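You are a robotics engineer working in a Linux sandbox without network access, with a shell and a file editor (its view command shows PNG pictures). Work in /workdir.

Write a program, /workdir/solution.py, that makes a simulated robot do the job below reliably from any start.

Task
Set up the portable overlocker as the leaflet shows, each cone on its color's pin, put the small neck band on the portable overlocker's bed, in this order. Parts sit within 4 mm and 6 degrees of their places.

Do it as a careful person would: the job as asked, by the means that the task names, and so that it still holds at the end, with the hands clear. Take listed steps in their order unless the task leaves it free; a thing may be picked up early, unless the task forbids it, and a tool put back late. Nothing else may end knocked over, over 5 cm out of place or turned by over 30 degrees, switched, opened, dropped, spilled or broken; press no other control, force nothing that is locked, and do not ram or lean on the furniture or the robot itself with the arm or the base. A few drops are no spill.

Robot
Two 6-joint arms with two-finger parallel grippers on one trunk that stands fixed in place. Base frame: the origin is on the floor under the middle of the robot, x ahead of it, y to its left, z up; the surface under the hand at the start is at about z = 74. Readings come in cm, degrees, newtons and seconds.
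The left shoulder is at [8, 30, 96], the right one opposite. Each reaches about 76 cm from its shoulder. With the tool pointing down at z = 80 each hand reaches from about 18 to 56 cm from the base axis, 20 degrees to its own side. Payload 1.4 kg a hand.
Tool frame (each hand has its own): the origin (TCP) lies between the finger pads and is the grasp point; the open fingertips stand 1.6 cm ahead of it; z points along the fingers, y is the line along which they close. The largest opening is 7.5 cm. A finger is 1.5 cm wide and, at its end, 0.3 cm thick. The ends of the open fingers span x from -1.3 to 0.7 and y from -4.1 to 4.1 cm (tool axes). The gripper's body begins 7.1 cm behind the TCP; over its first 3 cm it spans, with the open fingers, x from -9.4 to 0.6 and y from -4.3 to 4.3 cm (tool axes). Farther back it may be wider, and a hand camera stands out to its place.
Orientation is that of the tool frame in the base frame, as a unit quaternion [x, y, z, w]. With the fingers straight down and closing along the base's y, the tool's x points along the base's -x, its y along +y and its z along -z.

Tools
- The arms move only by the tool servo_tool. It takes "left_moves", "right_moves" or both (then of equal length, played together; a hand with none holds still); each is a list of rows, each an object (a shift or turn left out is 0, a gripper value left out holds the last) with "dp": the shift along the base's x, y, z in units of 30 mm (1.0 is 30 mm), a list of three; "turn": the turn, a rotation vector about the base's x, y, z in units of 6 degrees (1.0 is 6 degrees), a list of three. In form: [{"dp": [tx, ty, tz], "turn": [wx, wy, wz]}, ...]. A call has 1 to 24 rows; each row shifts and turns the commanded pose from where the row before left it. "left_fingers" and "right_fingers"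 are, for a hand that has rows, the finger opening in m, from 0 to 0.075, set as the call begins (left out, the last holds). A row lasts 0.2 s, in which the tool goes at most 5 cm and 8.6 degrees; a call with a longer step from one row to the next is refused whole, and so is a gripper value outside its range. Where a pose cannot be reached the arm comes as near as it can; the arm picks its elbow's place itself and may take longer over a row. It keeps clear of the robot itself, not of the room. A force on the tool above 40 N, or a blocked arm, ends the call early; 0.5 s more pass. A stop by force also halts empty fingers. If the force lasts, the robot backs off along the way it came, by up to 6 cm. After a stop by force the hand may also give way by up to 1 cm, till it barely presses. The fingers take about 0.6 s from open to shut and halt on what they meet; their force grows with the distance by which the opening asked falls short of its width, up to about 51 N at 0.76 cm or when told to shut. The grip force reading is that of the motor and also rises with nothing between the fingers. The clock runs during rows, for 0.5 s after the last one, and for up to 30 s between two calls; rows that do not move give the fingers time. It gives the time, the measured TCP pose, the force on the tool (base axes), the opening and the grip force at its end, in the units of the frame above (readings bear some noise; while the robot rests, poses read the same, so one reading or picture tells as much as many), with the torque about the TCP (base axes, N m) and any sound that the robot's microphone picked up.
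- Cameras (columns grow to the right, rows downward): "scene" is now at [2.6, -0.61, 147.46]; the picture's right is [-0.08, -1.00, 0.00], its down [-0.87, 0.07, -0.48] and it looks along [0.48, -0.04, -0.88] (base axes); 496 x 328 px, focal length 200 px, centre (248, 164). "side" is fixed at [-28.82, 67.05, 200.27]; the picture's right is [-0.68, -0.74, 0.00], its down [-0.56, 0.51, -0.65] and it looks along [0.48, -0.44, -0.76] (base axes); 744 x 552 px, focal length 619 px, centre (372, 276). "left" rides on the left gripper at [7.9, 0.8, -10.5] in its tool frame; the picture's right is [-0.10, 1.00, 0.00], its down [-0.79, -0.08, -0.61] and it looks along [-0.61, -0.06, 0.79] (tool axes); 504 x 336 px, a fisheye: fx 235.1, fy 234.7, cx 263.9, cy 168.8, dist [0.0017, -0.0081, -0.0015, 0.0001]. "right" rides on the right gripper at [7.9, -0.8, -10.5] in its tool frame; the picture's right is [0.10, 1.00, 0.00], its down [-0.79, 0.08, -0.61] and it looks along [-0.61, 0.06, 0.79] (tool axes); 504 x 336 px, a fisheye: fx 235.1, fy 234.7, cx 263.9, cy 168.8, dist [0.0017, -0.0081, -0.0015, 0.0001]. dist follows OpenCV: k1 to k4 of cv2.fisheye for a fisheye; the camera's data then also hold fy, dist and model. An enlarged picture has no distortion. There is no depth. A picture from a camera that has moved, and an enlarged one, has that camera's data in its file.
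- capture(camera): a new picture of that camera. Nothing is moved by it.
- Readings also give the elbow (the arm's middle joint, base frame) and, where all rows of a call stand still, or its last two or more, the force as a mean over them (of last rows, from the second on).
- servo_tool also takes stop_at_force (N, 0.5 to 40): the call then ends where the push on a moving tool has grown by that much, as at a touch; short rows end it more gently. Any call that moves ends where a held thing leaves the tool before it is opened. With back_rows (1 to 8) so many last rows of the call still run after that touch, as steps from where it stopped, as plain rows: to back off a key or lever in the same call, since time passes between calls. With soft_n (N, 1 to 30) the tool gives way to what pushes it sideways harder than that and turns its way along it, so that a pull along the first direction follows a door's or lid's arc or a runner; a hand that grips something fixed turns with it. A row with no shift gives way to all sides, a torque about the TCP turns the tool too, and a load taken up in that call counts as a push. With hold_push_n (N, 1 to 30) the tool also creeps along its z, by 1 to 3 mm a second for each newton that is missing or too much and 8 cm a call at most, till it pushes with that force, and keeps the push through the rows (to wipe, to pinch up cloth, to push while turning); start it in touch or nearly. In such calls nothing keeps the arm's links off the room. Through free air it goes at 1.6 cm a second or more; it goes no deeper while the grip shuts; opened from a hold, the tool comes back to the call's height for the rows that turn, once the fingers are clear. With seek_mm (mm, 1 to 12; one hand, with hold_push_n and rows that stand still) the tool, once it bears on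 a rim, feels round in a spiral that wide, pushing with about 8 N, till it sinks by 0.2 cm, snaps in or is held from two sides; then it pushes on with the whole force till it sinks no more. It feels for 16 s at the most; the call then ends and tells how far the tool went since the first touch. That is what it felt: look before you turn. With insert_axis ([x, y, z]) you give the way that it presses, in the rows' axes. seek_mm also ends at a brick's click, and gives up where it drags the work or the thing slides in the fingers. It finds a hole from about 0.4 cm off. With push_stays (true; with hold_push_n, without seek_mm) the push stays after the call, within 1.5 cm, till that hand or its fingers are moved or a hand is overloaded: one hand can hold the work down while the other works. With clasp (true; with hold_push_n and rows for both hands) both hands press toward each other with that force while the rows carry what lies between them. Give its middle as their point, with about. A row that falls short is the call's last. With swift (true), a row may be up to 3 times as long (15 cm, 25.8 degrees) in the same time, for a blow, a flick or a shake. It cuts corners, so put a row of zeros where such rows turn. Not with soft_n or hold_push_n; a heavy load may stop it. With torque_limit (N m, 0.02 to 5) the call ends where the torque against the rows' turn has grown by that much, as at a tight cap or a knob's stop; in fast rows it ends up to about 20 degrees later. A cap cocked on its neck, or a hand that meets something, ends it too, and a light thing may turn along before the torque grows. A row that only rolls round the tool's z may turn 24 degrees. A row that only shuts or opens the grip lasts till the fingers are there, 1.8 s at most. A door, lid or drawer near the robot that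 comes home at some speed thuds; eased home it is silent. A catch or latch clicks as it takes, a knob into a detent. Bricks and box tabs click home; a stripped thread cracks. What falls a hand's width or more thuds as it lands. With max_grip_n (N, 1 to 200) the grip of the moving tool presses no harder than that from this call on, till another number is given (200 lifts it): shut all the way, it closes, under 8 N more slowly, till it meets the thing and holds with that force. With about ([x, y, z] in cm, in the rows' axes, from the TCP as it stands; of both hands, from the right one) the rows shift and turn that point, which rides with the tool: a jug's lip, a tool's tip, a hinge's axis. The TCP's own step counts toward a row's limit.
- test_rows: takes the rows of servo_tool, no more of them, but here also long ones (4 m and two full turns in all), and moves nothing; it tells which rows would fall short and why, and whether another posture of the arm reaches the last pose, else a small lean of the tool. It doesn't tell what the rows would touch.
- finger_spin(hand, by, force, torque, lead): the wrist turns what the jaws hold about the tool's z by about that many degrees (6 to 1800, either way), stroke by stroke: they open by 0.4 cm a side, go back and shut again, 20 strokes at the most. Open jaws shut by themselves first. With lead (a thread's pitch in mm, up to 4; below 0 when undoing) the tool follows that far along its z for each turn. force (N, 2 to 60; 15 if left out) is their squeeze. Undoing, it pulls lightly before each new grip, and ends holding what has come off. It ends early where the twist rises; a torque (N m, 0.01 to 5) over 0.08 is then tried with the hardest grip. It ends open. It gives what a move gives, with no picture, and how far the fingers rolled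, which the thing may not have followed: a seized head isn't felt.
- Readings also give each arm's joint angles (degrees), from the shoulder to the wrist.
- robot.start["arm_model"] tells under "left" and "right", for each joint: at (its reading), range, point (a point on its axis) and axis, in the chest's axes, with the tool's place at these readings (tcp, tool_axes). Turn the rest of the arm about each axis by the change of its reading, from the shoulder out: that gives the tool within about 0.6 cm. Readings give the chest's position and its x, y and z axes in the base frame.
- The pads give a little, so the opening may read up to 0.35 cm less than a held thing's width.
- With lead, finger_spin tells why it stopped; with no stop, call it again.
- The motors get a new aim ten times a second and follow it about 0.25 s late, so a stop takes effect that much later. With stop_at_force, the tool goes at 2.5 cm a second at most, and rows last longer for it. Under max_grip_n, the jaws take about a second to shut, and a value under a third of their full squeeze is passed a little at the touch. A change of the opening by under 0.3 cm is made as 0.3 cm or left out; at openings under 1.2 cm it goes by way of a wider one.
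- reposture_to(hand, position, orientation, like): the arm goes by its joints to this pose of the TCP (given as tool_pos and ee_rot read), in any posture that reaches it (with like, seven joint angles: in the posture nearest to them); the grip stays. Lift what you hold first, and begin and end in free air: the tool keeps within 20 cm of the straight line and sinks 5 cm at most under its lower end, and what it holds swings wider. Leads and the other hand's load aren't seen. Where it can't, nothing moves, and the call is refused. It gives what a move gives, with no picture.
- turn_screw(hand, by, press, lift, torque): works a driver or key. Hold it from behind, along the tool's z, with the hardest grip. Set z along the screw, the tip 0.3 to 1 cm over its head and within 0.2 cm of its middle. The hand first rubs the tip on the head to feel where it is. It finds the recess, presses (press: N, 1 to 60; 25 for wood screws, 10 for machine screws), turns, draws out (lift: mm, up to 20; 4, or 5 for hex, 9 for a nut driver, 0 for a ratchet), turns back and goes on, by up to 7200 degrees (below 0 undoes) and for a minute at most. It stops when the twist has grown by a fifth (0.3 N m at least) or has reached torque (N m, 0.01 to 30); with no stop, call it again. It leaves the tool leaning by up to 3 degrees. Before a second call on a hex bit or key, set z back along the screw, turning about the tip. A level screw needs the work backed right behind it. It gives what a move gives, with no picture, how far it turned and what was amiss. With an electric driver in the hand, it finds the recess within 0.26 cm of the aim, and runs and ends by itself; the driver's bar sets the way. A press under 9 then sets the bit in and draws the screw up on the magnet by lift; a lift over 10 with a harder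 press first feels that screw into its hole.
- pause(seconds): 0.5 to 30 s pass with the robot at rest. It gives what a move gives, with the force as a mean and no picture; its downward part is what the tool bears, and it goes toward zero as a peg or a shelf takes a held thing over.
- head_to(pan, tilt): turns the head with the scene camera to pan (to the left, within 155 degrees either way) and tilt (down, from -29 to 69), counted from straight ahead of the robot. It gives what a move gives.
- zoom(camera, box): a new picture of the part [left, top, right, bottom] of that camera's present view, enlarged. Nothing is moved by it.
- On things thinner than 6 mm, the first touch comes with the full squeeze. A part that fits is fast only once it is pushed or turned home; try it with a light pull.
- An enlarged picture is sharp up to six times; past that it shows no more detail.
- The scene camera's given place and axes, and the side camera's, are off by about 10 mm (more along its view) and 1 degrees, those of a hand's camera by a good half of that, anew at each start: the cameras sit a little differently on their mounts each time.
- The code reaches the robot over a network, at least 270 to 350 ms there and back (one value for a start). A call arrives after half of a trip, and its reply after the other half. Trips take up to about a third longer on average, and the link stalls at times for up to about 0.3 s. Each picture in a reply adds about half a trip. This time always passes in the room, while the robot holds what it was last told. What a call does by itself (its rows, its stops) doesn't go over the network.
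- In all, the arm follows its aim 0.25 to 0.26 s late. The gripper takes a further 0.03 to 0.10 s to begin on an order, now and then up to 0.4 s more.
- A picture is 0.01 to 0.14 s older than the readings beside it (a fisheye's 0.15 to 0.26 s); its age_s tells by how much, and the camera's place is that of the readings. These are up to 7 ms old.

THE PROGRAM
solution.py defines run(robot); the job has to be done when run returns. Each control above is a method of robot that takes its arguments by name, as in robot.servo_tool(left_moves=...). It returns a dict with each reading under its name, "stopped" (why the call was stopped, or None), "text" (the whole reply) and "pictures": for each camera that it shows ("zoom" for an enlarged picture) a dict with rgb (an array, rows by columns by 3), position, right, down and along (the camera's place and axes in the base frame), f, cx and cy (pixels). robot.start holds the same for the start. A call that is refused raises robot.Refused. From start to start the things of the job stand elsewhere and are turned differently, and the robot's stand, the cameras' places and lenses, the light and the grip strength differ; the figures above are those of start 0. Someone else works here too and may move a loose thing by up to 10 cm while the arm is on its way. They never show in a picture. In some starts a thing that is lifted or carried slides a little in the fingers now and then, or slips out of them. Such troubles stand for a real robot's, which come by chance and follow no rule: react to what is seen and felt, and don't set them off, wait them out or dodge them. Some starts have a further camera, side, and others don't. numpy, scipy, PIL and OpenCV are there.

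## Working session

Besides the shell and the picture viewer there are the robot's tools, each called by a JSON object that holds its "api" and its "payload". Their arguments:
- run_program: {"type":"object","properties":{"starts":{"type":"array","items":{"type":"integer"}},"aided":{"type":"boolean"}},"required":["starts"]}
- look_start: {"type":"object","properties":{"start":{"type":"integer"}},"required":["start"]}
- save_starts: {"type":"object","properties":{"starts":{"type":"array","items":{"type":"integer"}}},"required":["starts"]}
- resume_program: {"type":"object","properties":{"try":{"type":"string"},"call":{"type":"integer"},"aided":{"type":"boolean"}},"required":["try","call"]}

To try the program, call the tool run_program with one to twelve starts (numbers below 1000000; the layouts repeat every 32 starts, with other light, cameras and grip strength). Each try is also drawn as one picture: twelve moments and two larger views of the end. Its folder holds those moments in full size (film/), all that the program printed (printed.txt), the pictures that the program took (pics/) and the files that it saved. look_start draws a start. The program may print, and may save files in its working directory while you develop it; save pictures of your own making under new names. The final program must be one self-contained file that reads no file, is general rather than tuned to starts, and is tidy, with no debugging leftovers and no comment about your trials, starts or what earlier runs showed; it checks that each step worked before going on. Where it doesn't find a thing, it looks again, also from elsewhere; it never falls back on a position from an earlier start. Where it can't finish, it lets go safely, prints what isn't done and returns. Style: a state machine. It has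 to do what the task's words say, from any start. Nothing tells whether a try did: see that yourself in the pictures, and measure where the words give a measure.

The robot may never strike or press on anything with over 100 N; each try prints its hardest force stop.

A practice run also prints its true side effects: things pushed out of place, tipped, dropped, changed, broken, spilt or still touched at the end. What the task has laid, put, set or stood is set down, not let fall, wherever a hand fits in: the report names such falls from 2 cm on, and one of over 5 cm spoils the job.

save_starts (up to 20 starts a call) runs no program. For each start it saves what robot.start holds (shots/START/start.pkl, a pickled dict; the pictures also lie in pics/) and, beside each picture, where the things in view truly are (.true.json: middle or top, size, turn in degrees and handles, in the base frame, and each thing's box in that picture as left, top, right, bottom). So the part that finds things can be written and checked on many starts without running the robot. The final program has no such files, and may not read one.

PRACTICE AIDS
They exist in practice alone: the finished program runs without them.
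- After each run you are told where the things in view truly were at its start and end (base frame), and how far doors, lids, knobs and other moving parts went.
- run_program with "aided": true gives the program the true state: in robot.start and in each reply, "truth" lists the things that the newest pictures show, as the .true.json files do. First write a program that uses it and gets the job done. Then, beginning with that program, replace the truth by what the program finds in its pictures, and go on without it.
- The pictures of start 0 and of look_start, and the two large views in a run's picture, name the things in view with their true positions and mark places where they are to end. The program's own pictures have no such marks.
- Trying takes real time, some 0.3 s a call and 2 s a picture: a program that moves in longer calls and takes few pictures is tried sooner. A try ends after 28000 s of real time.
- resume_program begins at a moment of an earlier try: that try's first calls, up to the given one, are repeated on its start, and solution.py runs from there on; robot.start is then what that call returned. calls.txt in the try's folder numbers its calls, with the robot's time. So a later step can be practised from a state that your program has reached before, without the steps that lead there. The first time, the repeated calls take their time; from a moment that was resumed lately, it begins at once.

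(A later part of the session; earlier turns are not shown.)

```bash
cd /workdir; ls; wc -l src/*.py; cat src/l_job.py
```

```text
dev
log.txt
pics
runs
shots
solution.py
src
start0
tmp
    99 src/a_math.py
   261 src/b_shapes.py
   314 src/c_vision.py
    80 src/d_models.py
   160 src/e_arm.py
   138 src/f_parts.py
   300 src/g_plan.py
   204 src/h_survey.py
   233 src/i_robot.py
   369 src/j_bench.py
   232 src/k_skills.py
   247 src/l_job.py
  2637 total


# --------------------------------------------------------------------------- the job

class Step:
    """A part of this kind goes to its seat, a pose in the machine's frame.

    It meets its guide mouth above the seat, and is let go at most drop above the seat.
    A witness helps where the hand's own camera cannot tell well enough where the part is.
    """

    def __init__(self, name, kind, seat, mouth, drop=0.0, witness=None):
        self.name, self.kind, self.seat = name, kind, seat
        self.mouth, self.drop, self.witness = mouth, drop, witness
        self.rise = mouth - drop + 1.8  # so far over where it is let go, the part is clear of its guide
        self.part, self.setbacks = None, 0


def leaflet():
    """The stages of the job in their order; within a stage the order is free."""
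    holder = holder_kind()
    return [
        [Step('bed extension', extension_kind(), upright((-13.1, -17, BASE_TOP), 90), 1.4, 1.4, Witness.HEAD)],
        [Step('trim catcher', catcher_kind(), Pose((9.74, -29.74, 1.2)), 1.05, witness=Witness.HEAD)],
        [Step('cone holder', holder, Pose((x, 0, PLATE_TOP)), 7.5) for x in PINS.values()],
        [Step(colour + ' cone', cone_kind(colour), Pose((x, 0, 3.9)), 7.1) for colour, x in PINS.items()],
        [Step('thread tree', tree_kind(), Pose((0, 0, PLATE_TOP)), 3.2, witness=Witness.HAND)],
        [Step('neck band', band_kind(), upright((-11, -17, BED_TOP), 90), 3.0)]]


State = Enum('State', 'START SURVEY CALIBRATE EXAMINE PLAN SEARCH APPROACH GRASP CARRY SEAT SET_DOWN HAND_OVER '
                      'CHECK RECOVER PUT_AWAY GIVE_UP END')
SETBACKS_A_STEP = 10


class Job:
    """The state machine; each state has a method that does its work and returns the next state."""

    def __init__(self, robot):
        self.robot, self.stages = robot, leaflet()
        self.steps = [step for stage in self.stages for step in stage]
        self.hands = Hands(robot, [Part(step.name, step.kind) for step in self.steps])
        self.arms = self.hands.rig.arms
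        self.step, self.part, self.leg, self.hold = self.steps[0], None, None, None
        self.setbacks_in_hand = 0

    def run(self):
        state = State.START
        while state is not State.END:
            try:
                state = getattr(self, state.name.lower())()
            except (Setback, self.robot.Refused) as trouble:
                print('setback:', trouble)
                self.step.setbacks += 1
                state = State.RECOVER if self.step.setbacks < SETBACKS_A_STEP + 5 else State.END
        undone = [step.name for step in self.steps if not step.part]
        print('not done: ' + ', '.join(undone) if undone else 'all done')

    @property
    def goal(self):
        return self.hands.machine.pose @ self.step.seat

    @property
    def held(self):
        return next((part for part in self.hands.parts if part.arm), None)

    def start(self):
        for arm in self.arms:
            self.hands.unfold(arm)
        return State.SURVEY

    def survey(self):
        if not self.hands.machine:
            pan, tilt = HEAD_POSES[self.step.setbacks % len(HEAD_POSES)]
            self.hands.rig.call('head_to', pan=pan, tilt=tilt)
        for arm in self.arms:
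            self.hands.park(arm)
        self.hands.survey(self.step.part is not None)
        if all(step.part for step in self.steps):
            return State.END
        return State.PLAN if all(arm.calibrated for arm in self.arms) else State.CALIBRATE

    def calibrate(self):
        for arm in self.arms[::-1]:
            if not arm.calibrated:
                self.hands.calibrate(arm)
                self.hands.park(arm)
        return State.PLAN

    def plan(self):
        """Chooses the next step of the present stage, a part for it, and the first leg of its way."""
        hands = self.hands
        for self.part in hands.parts:
            if self.part.pose and self.part.ambiguous and not self.held:
                return State.EXAMINE
        steps = next(todo for stage in self.stages for todo in [[step for step in stage if not step.part]] if todo)
        busy = [self.held] if self.held else [part for part in hands.parts if part.seen_close and part.pose and not part.seat]
        for hands.heaps_yield, self.step in product((False, True), steps):
            parts = [part for part in busy or hands.parts if part.kind is self.step.kind and part.pose and not part.seat]
            for self.part in sorted(parts, key=lambda part: -part.pose.p[0]):
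                self.leg = self.planner().plan(hands.table_stops(self.part), hands.air_stops(self.part))
                if self.leg:
                    return State.CARRY if self.part.arm else State.APPROACH
        for self.step, self.part in product(steps, hands.parts):
            if self.part.kind is self.step.kind and not self.part.pose and not busy:
                return State.SEARCH
        self.step = steps[0]
        for part in hands.parts:
            if part.kind is self.step.kind and part.pose and not (part.seat or part.arm) and part.score < SURE:
                hands.doubt_place(part)
        raise Setback('no way to bring the %s to its place' % self.step.name)

    def planner(self):
        part, step = self.part, self.step
        held = part.arm and Hold(part.arm, part.grasp.at(part.grip.inv()), None, 0.0)
        return Planner(self.arms, part.kind, part.pose, self.goal.shifted(step.drop * Z), step.rise,
                       self.hands.scenery(part), held)

    def search(self):
        if not self.hands.search(self.part):
            self.step.setbacks += 3
            raise Setback('the %s is nowhere to be seen' % self.part.name)
        return State.PLAN

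    def examine(self):
        self.hands.examine(self.part)
        return State.SURVEY

    def approach(self):
        hands, part, leg = self.hands, self.part, self.leg
        hands.park(hands.rig.other(leg.arm))
        self.hold = part.pose.inv() @ leg.pick.tool
        as_planned = hands.approach(part, leg.arm, leg.grasp, leg.pick)
        return State.CHECK if part.sits_at(self.goal) else State.GRASP if as_planned else State.PLAN

    def grasp(self):
        hands, part, leg = self.hands, self.part, self.leg
        hands.close_in(part, leg.arm, self.hold, leg.pick.way, leg.grasp.opening < leg.grasp.width + 0.5)
        hands.grip(part, leg.arm, leg.grasp, self.hold)
        self.setbacks_in_hand = 0
        hands.lift(part, part.kind.lift)
        hands.see_held(part, search=True)
        return State.CARRY

    def carry(self):
        hands, part, leg = self.hands, self.part, self.leg
        hands.park(hands.rig.other(leg.arm))
        rise = self.step.rise if leg.final else 0 if leg.taker else part.kind.lift
        hands.go(leg.arm, hands.tool_for(part, leg.target.shifted(rise * Z), leg.place.tool))
        hands.see_held(part, search=True)
        if leg.final:
            return State.SEAT
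        self.step.setbacks += 1
        return State.HAND_OVER if leg.taker else State.SET_DOWN

    def seat(self):
        hands, part = self.hands, self.part
        if part.kind.soft:
            hands.put_down(part, self.goal)
        else:
            hands.insert(part, self.step, self.goal)
        if self.step.drop:
            hands.drop_in(part, self.goal)
        hands.let_go(part, self.leg.arm, self.leg.place.way)
        return State.CHECK

    def check(self):
        """Looks whether the part is in its place; one that is not will be taken anew."""
        hands, part = self.hands, self.part
        part.seen_close, part.score = False, 0.0
        if not (hands.check_cloth(part, self.leg.arm) if part.kind.soft else hands.check_seat(part, self.leg.arm, self.goal)):
            raise Setback('the %s is not in its place' % part.name)
        self.step.part, part.seat, part.pose = part, self.step.seat, self.goal
        return State.SURVEY

    def set_down(self):
        self.hands.put_down(self.part, self.leg.target)
        self.hands.let_go(self.part, self.leg.arm, self.leg.place.way)
        self.part.pose = self.part.kind.settled(self.part.pose)
        if not self.part.kind.boxy:
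            self.part.lose()
        return State.SURVEY

    def hand_over(self):
        hands, part, giver, taker = self.hands, self.part, self.leg.arm, self.leg.taker
        hold, opening = self.leg.target.inv() @ taker.site.tool, part.grasp.opening
        if not part.kind.round and (part.pose.R.T @ self.leg.target.R)[0, 0] < 0:
            hold = Pose(R=spin(180 * Z)) @ hold
        part.seen_close = False
        hands.approach(part, taker.arm, taker.grasp, taker.site)
        hands.close_in(part, taker.arm, hold, taker.site.way)
        hands.grip(part, taker.arm, taker.grasp, hold)
        giver.fingers(opening)
        giver.exit, taker.arm.exit = giver.tool.shifted(self.leg.place.way), None
        hands.withdraw(giver)
        hands.see_held(part, search=True)
        hands.park(giver)
        return State.PLAN

    def recover(self):
        """Takes stock after a setback: a part that fell is lost, and one that keeps making trouble is put away."""
        if self.held and self.held.arm.opening < SHUT:
            self.held.lose()
        for arm in sorted(self.arms, key=lambda arm: self.hands.load(arm) is not None):
            self.hands.withdraw(arm)
        if self.leg:
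            self.leg.grasp.cost += 0.3
        self.setbacks_in_hand += 1
        spent = self.step.setbacks >= SETBACKS_A_STEP
        if self.held and (spent or self.setbacks_in_hand > 1) and self.step.setbacks < SETBACKS_A_STEP + 2:
            return State.PUT_AWAY
        return State.GIVE_UP if spent else State.SURVEY

    def put_away(self):
        """Sets the held part down on the table, or back into its stand, so that it can be taken anew."""
        hands, part = self.hands, self.held
        self.part = part
        hands.park(hands.rig.other(part.arm))
        in_stand = [hands.block.pose] if part.kind.stand else []
        for stop in in_stand + sorted(hands.table_stops(part), key=lambda stop: stop.tilt // 10):
            planner = self.planner()
            site = best_site(part.arm, part.kind, planner.held.grasp, stop, part.kind.lift,
                             [body for body in planner.obstacles if body is not hands.block or stop not in in_stand])
            if site:
                hands.go(part.arm, site.tool.shifted(part.kind.lift * Z))
                if stop in in_stand:
                    hands.insert(part, self.step, stop)
                else:
                    hands.put_down(part, stop)
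                hands.let_go(part, part.arm, site.way)
                part.lose()
                return State.RECOVER
        raise Setback('no place to put the %s down' % part.name)

    def give_up(self):
        """Lowers what is still held till it rests, lets go, and takes the arms away."""
        part = self.held
        if part:
            part.arm.creep(min(part.pose(part.kind.skin)[:, 2]) - TABLE_TOP, 2)
            self.hands.let_go(part, part.arm, APPROACH * unit(Z - part.arm.tool.R[:, 2]))
        for arm in self.arms:
            self.hands.park(arm)
        return State.END


def run(robot):
    Job(robot).run()
```

```bash
cd /workdir; cat src/j_bench.py
```

```text
# --------------------------------------------------------------------------- what is known of the bench

PARKED = np.array([0, -20, 61, 69, 0, 0.0])
HEAD_POSES = ((0, 55), (20, 50), (-20, 50))
SURE = 0.6  # the likeness from which on a sighting is trusted
FIELD = [(x, y, z) for x, z in ((17, TABLE_TOP), (80, TABLE_TOP), (66, TABLE_TOP + 29)) for y in (-80, 80)]


def other_sides(point, places):
    """A taste for near viewpoints that show the point aslant, and from other sides than these places do."""
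    def taste(joints, eyes):
        views = unit(eyes - point)
        alike = sum(ramp(views @ unit(place - point), 0.6, 0.95) for place in places)
        return 6 * alike + 2 * ramp(views[:, 2], 0.6, 0.95) + np.linalg.norm(eyes - point, axis=1) / 12
    return taste


class Part:
    """A thing of the job: loose, in an arm's hand at its grip, or in its seat on the machine."""

    def __init__(self, name, kind):
        self.name, self.kind, self.pose = name, kind, None
        self.arm = self.grasp = self.grip = self.seat = None
        self.score, self.seen_close, self.last_pose = 0.0, False, None
        self.handled = self.ambiguous = False

    def lose(self):
        self.last_pose = self.pose or self.last_pose
        self.pose = self.arm = self.grasp = self.grip = self.seat = None

    @property
    def body(self):
        return self.kind.body.at(self.pose)

    @property
    def middle(self):
        return self.pose(self.kind.middle)

    @property
    def mark(self):
        return self.pose(self.kind.mark)

    def ride(self):
        """Moves the part to where the hand has it now."""
        self.pose = self.arm.tool @ self.grip

    def sits_at(self, goal):
        """Whether the part, as it was last seen, is at the goal with all its feet down."""
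        kind = self.kind
        miss, feet = goal.local(self.middle) - kind.middle, kind.skin[kind.skin[:, 2] < 1]
        turn = max(self.pose.tilt, 0 if kind.round else abs(wrap(self.pose.yaw - goal.yaw, 180)))
        rises = (goal.local(self.pose(feet)) - feet)[:, 2]
        return norm(miss[:2]) < 0.45 + 0.03 * kind.middle[2] and turn < 6 and max(abs(rises.max()), np.ptp(rises)) < 0.67


class Bench:
    """The table with all on it, as the cameras show it."""

    def __init__(self, robot, parts):
        self.rig, self.parts = Rig(robot), parts
        self.machine = self.table = self.block = None
        self.heaps, self.low_heaps, self.bare = [], [], None
        self.room = Body([Box((0, 130), (-130, 130), (60, TABLE_TOP)), Box((-9, 15.5), (-45, 45), (60, 84)),
                          Lathe(-5.5, 0, [(4.5, 80), (4.5, 160)])])
        self.generator = np.random.default_rng(0)
        self.heaps_yield = False
        self.dead_ends = 0  # searches for a way that have failed in a row
        self.orderly = None  # the impression of the last survey before the step in hand
        self.mistakes = []  # kinds and places of faint sightings that a close look did not bear out

    def things(self, without=None):
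        """The parts and the tree's block."""
        bodies = [part.body for part in self.parts if part.pose and part is not without]
        in_block = self.block and without and without.pose and norm(without.pose.p[:2] - self.block.pose.p[:2]) < 1.5
        return bodies + ([self.block] if self.block and not in_block else [])

    def scenery(self, without=None):
        heaps = self.low_heaps if self.heaps_yield else self.heaps
        return [self.room, *([self.machine] if self.machine else []), *self.things(without), *heaps]

    def obstacles(self, arm, without=None):
        other = self.rig.other(arm)
        return self.scenery(without) + [other.body(other.joints, other.opening)]

    def load(self, arm):
        return next((part for part in self.parts if part.arm is arm), None)

    # ----- moving through free space

    def travel_to(self, arm, joints, speed=3.2):
        """Takes the arm round all obstacles to a posture."""
        held = self.load(arm)
        course = Course(arm, arm.joints, joints, arm.opening, self.obstacles(arm, held), held and held.grip(held.kind.skin))
        path = course.find(self.generator, PATH_MARGIN / (1 + self.dead_ends)) if course.end_gaps[1] > -0.3 else None
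        self.dead_ends = self.dead_ends + 1 if path is None else 0
        if path is None:
            raise Setback('no free way for the %s arm' % arm.name)
        arrived = arm.follow(path, speed)
        if held:
            held.ride()
        if not arrived:
            raise Setback('the %s arm did not arrive' % arm.name)

    def go(self, arm, tool):
        self.travel_to(arm, arm.posture_for(tool))

    def unfold(self, arm):
        """Draws the hand back and up before anything is known of the table."""
        arm.fingers(3.0)
        foot = arm_base(arm.side) * [1, 1, 0]
        arm.glide(Pose(foot + 24 * unit((arm.tool.p - foot) * [1, 1, 0]) + max(arm.tool.p[2], 91) * Z, arm.tool.R), 2.5)
        arm.glide(arm.tool.shifted(12 * Z), 2.5)
        if not arm.follow([arm.joints, np.r_[arm.joints[0], PARKED[1:]], PARKED], 3.2):
            raise Setback('the %s arm did not get clear of the table' % arm.name)

    def park(self, arm):
        if travel(arm.joints, PARKED) > 3:
            self.travel_to(arm, PARKED)

    # ----- the scene camera

    def survey(self, between_steps):
        """Finds the machine, the loose parts and what else is on the table."""
        picture = self.rig.panorama(FIELD)
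        self.locate_machine(picture)
        if self.table is None:
            self.table = table_in(picture)
            (_, far), (right, left) = self.table
            self.room = Body(self.room.shapes + [Box((-60, 130), (right - 30, right), (0, 200)),
                                                 Box((30, 130), (left + 5, left + 30), (0, 200)),
                                                 Box((far, far + 30), (-130, 130), (0, 200)),
                                                 Box((far - 25, far), (-130, 130), (119, 200))])
        for part in self.parts:
            if part.pose and not part.seat and not part.arm:
                score, pose = sight(picture, part.kind, part.pose, [self.machine, *self.things(part)])
                part.seen_close = False
                if score < max(0.65 * part.score, 0.3):
                    part.lose()
                elif norm(pose(part.kind.middle) - part.middle) > 0.8:
                    part.pose = pose
        impression = Impression(picture)
        self.locate_lost(picture, self.orderly and impression.changes(self.orderly))
        if self.orderly is None or between_steps:
            self.orderly = impression
        area = self.unexplained(picture)
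        blobs = clutter_in(picture, self.table, area)
        self.heaps, self.low_heaps = ([heap_over(picture, pixels, slope) for pixels in blobs] for slope in (2.2, 0.5))
        fallen = [part.body for part in self.parts if part.pose and part.kind.boxy and part.pose.tilt > 45]
        self.bare = BareTable(picture, self.table, area, np.any([picture.silhouette(body, 9) for body in fallen], axis=0))
        return picture

    def locate_machine(self, picture):
        """Finds the machine; the first time, its standing level on the table tells how the camera sits."""
        body = self.machine or Body(machine_shapes())
        fit = self.machine and fit_pose(body, [picture], spread(0.3, 0.4), self.things(), body.pose(MACHINE_MIDDLE), False)
        if not fit or fit.quality < 0.6:
            fit = find_machine(picture, body)
            if not fit or fit.quality < 0.45:
                raise Setback('the overlocker is not in sight')
            fit = fit_pose(body.at(fit.pose), [picture], spread(0.7, 1), pivot=fit.pose(MACHINE_MIDDLE), search=False)
        level = upright(np.r_[fit.pose(MACHINE_MIDDLE)[:2], TABLE_TOP + MACHINE_MIDDLE[2]], fit.pose.yaw) @ Pose(-MACHINE_MIDDLE)
        if not self.machine:
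            picture.pose = level @ fit.pose.inv() @ picture.pose
            self.rig.askew = picture.given.inv() @ picture.pose
        if not self.machine or norm(level.p - body.pose.p) > 0.4 or abs(wrap(level.yaw - body.pose.yaw)) > 0.8:
            self.machine = body.at(level)
        for part in self.parts:
            if part.seat:
                part.pose = self.machine.pose @ part.seat

    def head_look(self, point):
        """A close-up of the scene camera, placed by the machine in it as far as that shows."""
        picture = self.rig.close_up(point)
        fit = fit_pose(self.machine, [picture], spread(0.1, 0.15), self.things(), point, False)
        if fit.quality > 0.4:
            picture.pose = self.machine.pose @ fit.pose.inv() @ picture.pose
        return picture

    def unexplained(self, picture, without=None):
        known = [self.machine, *self.things(without), *picture.blockers]
        return ~np.any([picture.silhouette(body, 3) for body in known], axis=0)

    def locate_lost(self, picture, changed=None):
        """Searches what is unexplained or changed in the picture for the parts whose places are not known."""
        for kind in dict.fromkeys(part.kind for part in self.parts if not part.pose):
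            lost = [part for part in self.parts if part.kind is kind and not part.pose]
            fallen, area = any(part.handled for part in lost), self.unexplained(picture)
            found = sightings(picture, kind, self.table, area if changed is None else area | changed,
                              [self.machine, *self.things()], len(lost), fallen)
            if fallen and changed is not None:
                found = [(score * (1 if changed[picture.silhouette(kind.body.at(pose))].sum() > 50 else 0.6), pose) for score, pose in found]
            for score, pose in sorted(found, key=lambda result: -result[0]):
                taken = [part.middle for part in self.parts if part.pose]
                taken += [place for other, place in self.mistakes if other is kind and score < SURE]
                if lost and score > 0.33 and all(norm(pose(kind.middle) - place) > 3 for place in taken):
                    part = lost.pop()
                    part.pose, part.score, part.seen_close, part.ambiguous = pose, score, False, kind.boxy and part.handled
                    if kind.stand and pose.tilt < 10 and pose.p[2] < TABLE_TOP + 2:
                        self.block = Body(kind.stand, pose)

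    def doubt_place(self, part):
        """Forgets where a part was thought to be, after a close look did not show it there."""
        if part.score < SURE:
            self.mistakes.append((part.kind, part.middle))
        part.lose()

    # ----- the hands' cameras

    def viewpoint(self, arm, points, distances, taste=None, without=None):
        """A posture from which the arm's camera sees the points from such a distance, or None."""
        draw, count = self.generator, 2000
        R = about(2, draw.uniform(-130, 130, count)) @ about(1, -draw.uniform(0, 85, count)) @ POINTING_DOWN
        R = R @ about(2, draw.normal(0, 20, count))
        eyes = points.mean(0) - draw.uniform(*distances, (count, 1)) * (R @ arm.mount.R @ unit([0, -0.33, 1]))
        joints, room = arm.joints_to(eyes - R @ arm.mount.p, R)
        eyes, joints = eyes[room > 10], joints[room > 10]
        costs = travel(joints, arm.joints) / 60 + (joints[:, 4] / 80) ** 2 + (taste(joints, eyes) if taste else 0)
        best, order = (np.inf, None), np.argsort(costs)[:300]
        if len(order):
            order = order[arm.clearance(joints[order], arm.opening, self.obstacles(arm)) >= FAR - 0.01]
        blockers = self.obstacles(arm, without)[1:]
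        for k in order[:60]:
            if costs[k] < best[0]:
                hidden = np.any([body.hides(points, eyes[k]) for body in blockers], axis=0).mean()
                if hidden < 0.7 and costs[k] + 5 * hidden < best[0]:
                    best = costs[k] + 5 * hidden, joints[k]
        return best[1]

    def hand_look(self, arm):
        """A picture of the hand's camera, placed by the machine in it as far as that shows; a surprise takes a second one."""
        expected, known, held = arm.tool, (arm.errors, arm.doubt), self.load(arm)
        for _ in range(2):
            arm.errors, arm.doubt = known
            picture = arm.picture()
            arm.learn(picture, self.machine, self.things())
            if norm(arm.tool.p - expected.p) < 0.45:
                break
        if held:
            held.ride()
        return picture

    def look_at(self, points, distances, taste=None, without=None):
        """A picture of the points from a free hand that is brought there for it, or None."""
        for arm in sorted(self.rig.arms, key=lambda arm: -arm.side * points[:, 1].mean()):
            if not self.load(arm):
                self.park(self.rig.other(arm))
                joints = self.viewpoint(arm, points, distances, taste, without)
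                if joints is not None:
                    self.travel_to(arm, joints)
                    return self.hand_look(arm)
        return None

    def search(self, part):
        """Looks down on the table piece by piece, from where the part was last; tells if it turned up."""
        lost = [other for other in self.parts if other.kind is part.kind and not other.pose]
        start = part.last_pose.p if part.last_pose else self.machine.pose.p + 20 * X
        rows = np.arange(self.table[0, 0] + 9, self.table[0, 0] + 50, 17)
        spots = np.array(list(product(rows, np.linspace(*self.table[1] + [12, -12], 6), [TABLE_TOP + 3])))
        for spot in sorted(spots, key=lambda spot: norm(spot - start)):
            points = spot + 6 * np.array([X, Y, -X, -Y])
            picture = self.look_at(points, (28, 42), lambda joints, eyes: -4 * unit(eyes - spot)[:, 2])
            if picture:
                self.locate_lost(picture)
            if any(other.pose for other in lost):
                return True
        return False

    def examine(self, part):
        """Finds from several sides how a fallen box lies, since one view of it may deceive."""
        kind, spot, others = part.kind, part.middle, [self.machine, *self.things(part)]
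        pictures, guesses = [self.head_look(spot)], [part.pose]
        for _ in range(2):
            taste = other_sides(spot, [picture.pose.p for picture in pictures])
            picture = self.look_at(part.pose(kind.skin[:12]), (30, 42), taste, part)
            if picture:
                pictures.append(picture)
                found = sightings(picture, kind, self.table, self.unexplained(picture, part), others, 2, True)
                guesses += [pose for _, pose in found if norm(pose(kind.middle) - spot) < 15][:3]

        def fitted(pose):
            pose = fit_pose(kind.body.at(pose), pictures, spread(1.2, 6), others, pose(kind.middle)).pose
            fits = (fit_pose(kind.body.at(pose), [picture], spread(0.4, 1), others, pose(kind.middle)) for picture in pictures)
            return np.mean([fit.quality for fit in fits]), pose

        pose = max(map(fitted, guesses), key=lambda result: result[0])[1]
        quality, part.pose = max((fitted(kind.rolled(pose, angle)) for angle in range(0, 360, 90)), key=lambda result: result[0])
        if quality < 0.4:
            self.doubt_place(part)
            raise Setback('the %s cannot be made out' % part.name)
        if kind.holed:
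            self.find_underside(part)
        part.ambiguous, part.score = False, 0.0

    def find_underside(self, part):
        """Looks at the top or the underside of a holed part, and turns its pose over if that is the other one."""
        axis, spot = part.pose.R[:, 2], part.middle
        picture = self.look_at(part.pose(part.kind.skin[:12]), (24, 38), lambda joints, eyes: -8 * abs(unit(eyes - spot) @ axis), part)
        picture = picture or self.head_look(spot)
        facing = part.kind.rolled(part.pose, 180 * ((picture.pose.p - spot) @ axis > 0))
        part.pose = facing if shows_holes(picture, facing) else part.kind.rolled(facing, 180)

    def calibrate(self, arm):
        """Finds the camera's mount and colour cast, then the arm's errors, from a few views of the machine."""
        marks = self.machine.pose([(x, 0, PLATE_TOP + 1) for x in (-12.2, -5.2, 5.2)] + [(-7, y, BED_TOP + 1) for y in (-10, -22)])

        def novelty(joints, eyes):
            modes = Posture(arm.side, joints).error_modes()
            return -1.5 * np.log(np.einsum('nij,jk,nik->n', modes, arm.doubt, modes)) + 3 * ramp(eyes[:, 2], 112, 100)

        mounts, whites, good = [], [], 0
        arm.fingers(3.0)
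        for view in range(11):
            joints = self.viewpoint(arm, marks, (30, 44 + 2 * view), novelty)
            if joints is None:
                continue
            self.travel_to(arm, joints)
            picture = arm.picture()
            whites.append(picture.white)
            if len(mounts) < 3:
                mounts.append(arm.find_mount(picture))
                arm.mount = max(mounts, key=lambda m: m[0])[1]
                arm.place(picture)
            good += arm.learn(picture, self.machine, self.things()) > 0.5
            if good == 6:
                arm.white, arm.calibrated = np.median(whites, 0), True
                return
        raise Setback('the %s camera does not find the machine' % arm.name)

    def refit(self, part, pictures, covariance, search=True, widen=False):
        """Fits a part to the pictures, if asked with wider doubt while the fit is poor; tells how well its outline agreed."""
        covariance, others = part.kind.unspun(covariance, part.pose), [self.machine, *self.things(part)]
        fit = fit_pose(part.body, pictures, covariance, others, part.middle, search, True)
        for width, poor in ((3, 0.65), (7, 0.45)):
            if widen and fit.quality < poor:
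                wider = fit_pose(part.body, pictures, width ** 2 * covariance, others, part.middle, True, True)
                if wider.quality > fit.quality + 0.1 and wider.agreed > fit.agreed:
                    fit = wider
        if fit.quality > 0.25:
            part.pose = upright(fit.pose.p, fit.pose.yaw) if part.kind.soft else fit.pose
            if part.arm:
                part.grip = part.arm.tool.inv() @ part.pose
        return fit.quality

    def table_stops(self, part):
        """Poses in which the part may be put down on bare table near where it is."""
        kind, stops = part.kind, []
        for rest in kind.rests + kind.leans if kind.round or part.pose.tilt > 45 else kind.rests[:1]:
            girth = norm(np.sort(np.ptp(rest(kind.skin), axis=0))[1:]) / 2
            for R in kind.turnings(rest, 30):
                outline, margin = (np.zeros((1, 3)), girth + 1.5) if kind.round else ((kind.skin - kind.middle) @ R.T, 1.5)
                stops += [Pose(point + rest.p - R @ kind.middle * (X + Y), R) for point in self.bare.spots(outline, margin, part.middle)]
        return [] if kind.stand else stops

    def air_stops(self, part):
        """Poses in free air between the arms, where one may hand the part to the other."""
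        kind, stops = part.kind, []
        for x, y, R in product((27, 34), (-20, -8, 4, 16), kind.turnings(kind.rests[0], 30)):
            poses = (Pose((x, y, TABLE_TOP + height) - R @ kind.middle, R) for height in (23, 29, 35))
            stops += islice((pose for pose in poses if self.room_for(part, pose) >= FAR), 1)
        return stops

    def room_for(self, part, pose):
        """How far the part at this pose would be from all else."""
        gaps = np.full(len(part.kind.skin), FAR)
        for body in self.scenery(part):
            body.limit(pose(part.kind.skin), gaps)
        return gaps.min()
```

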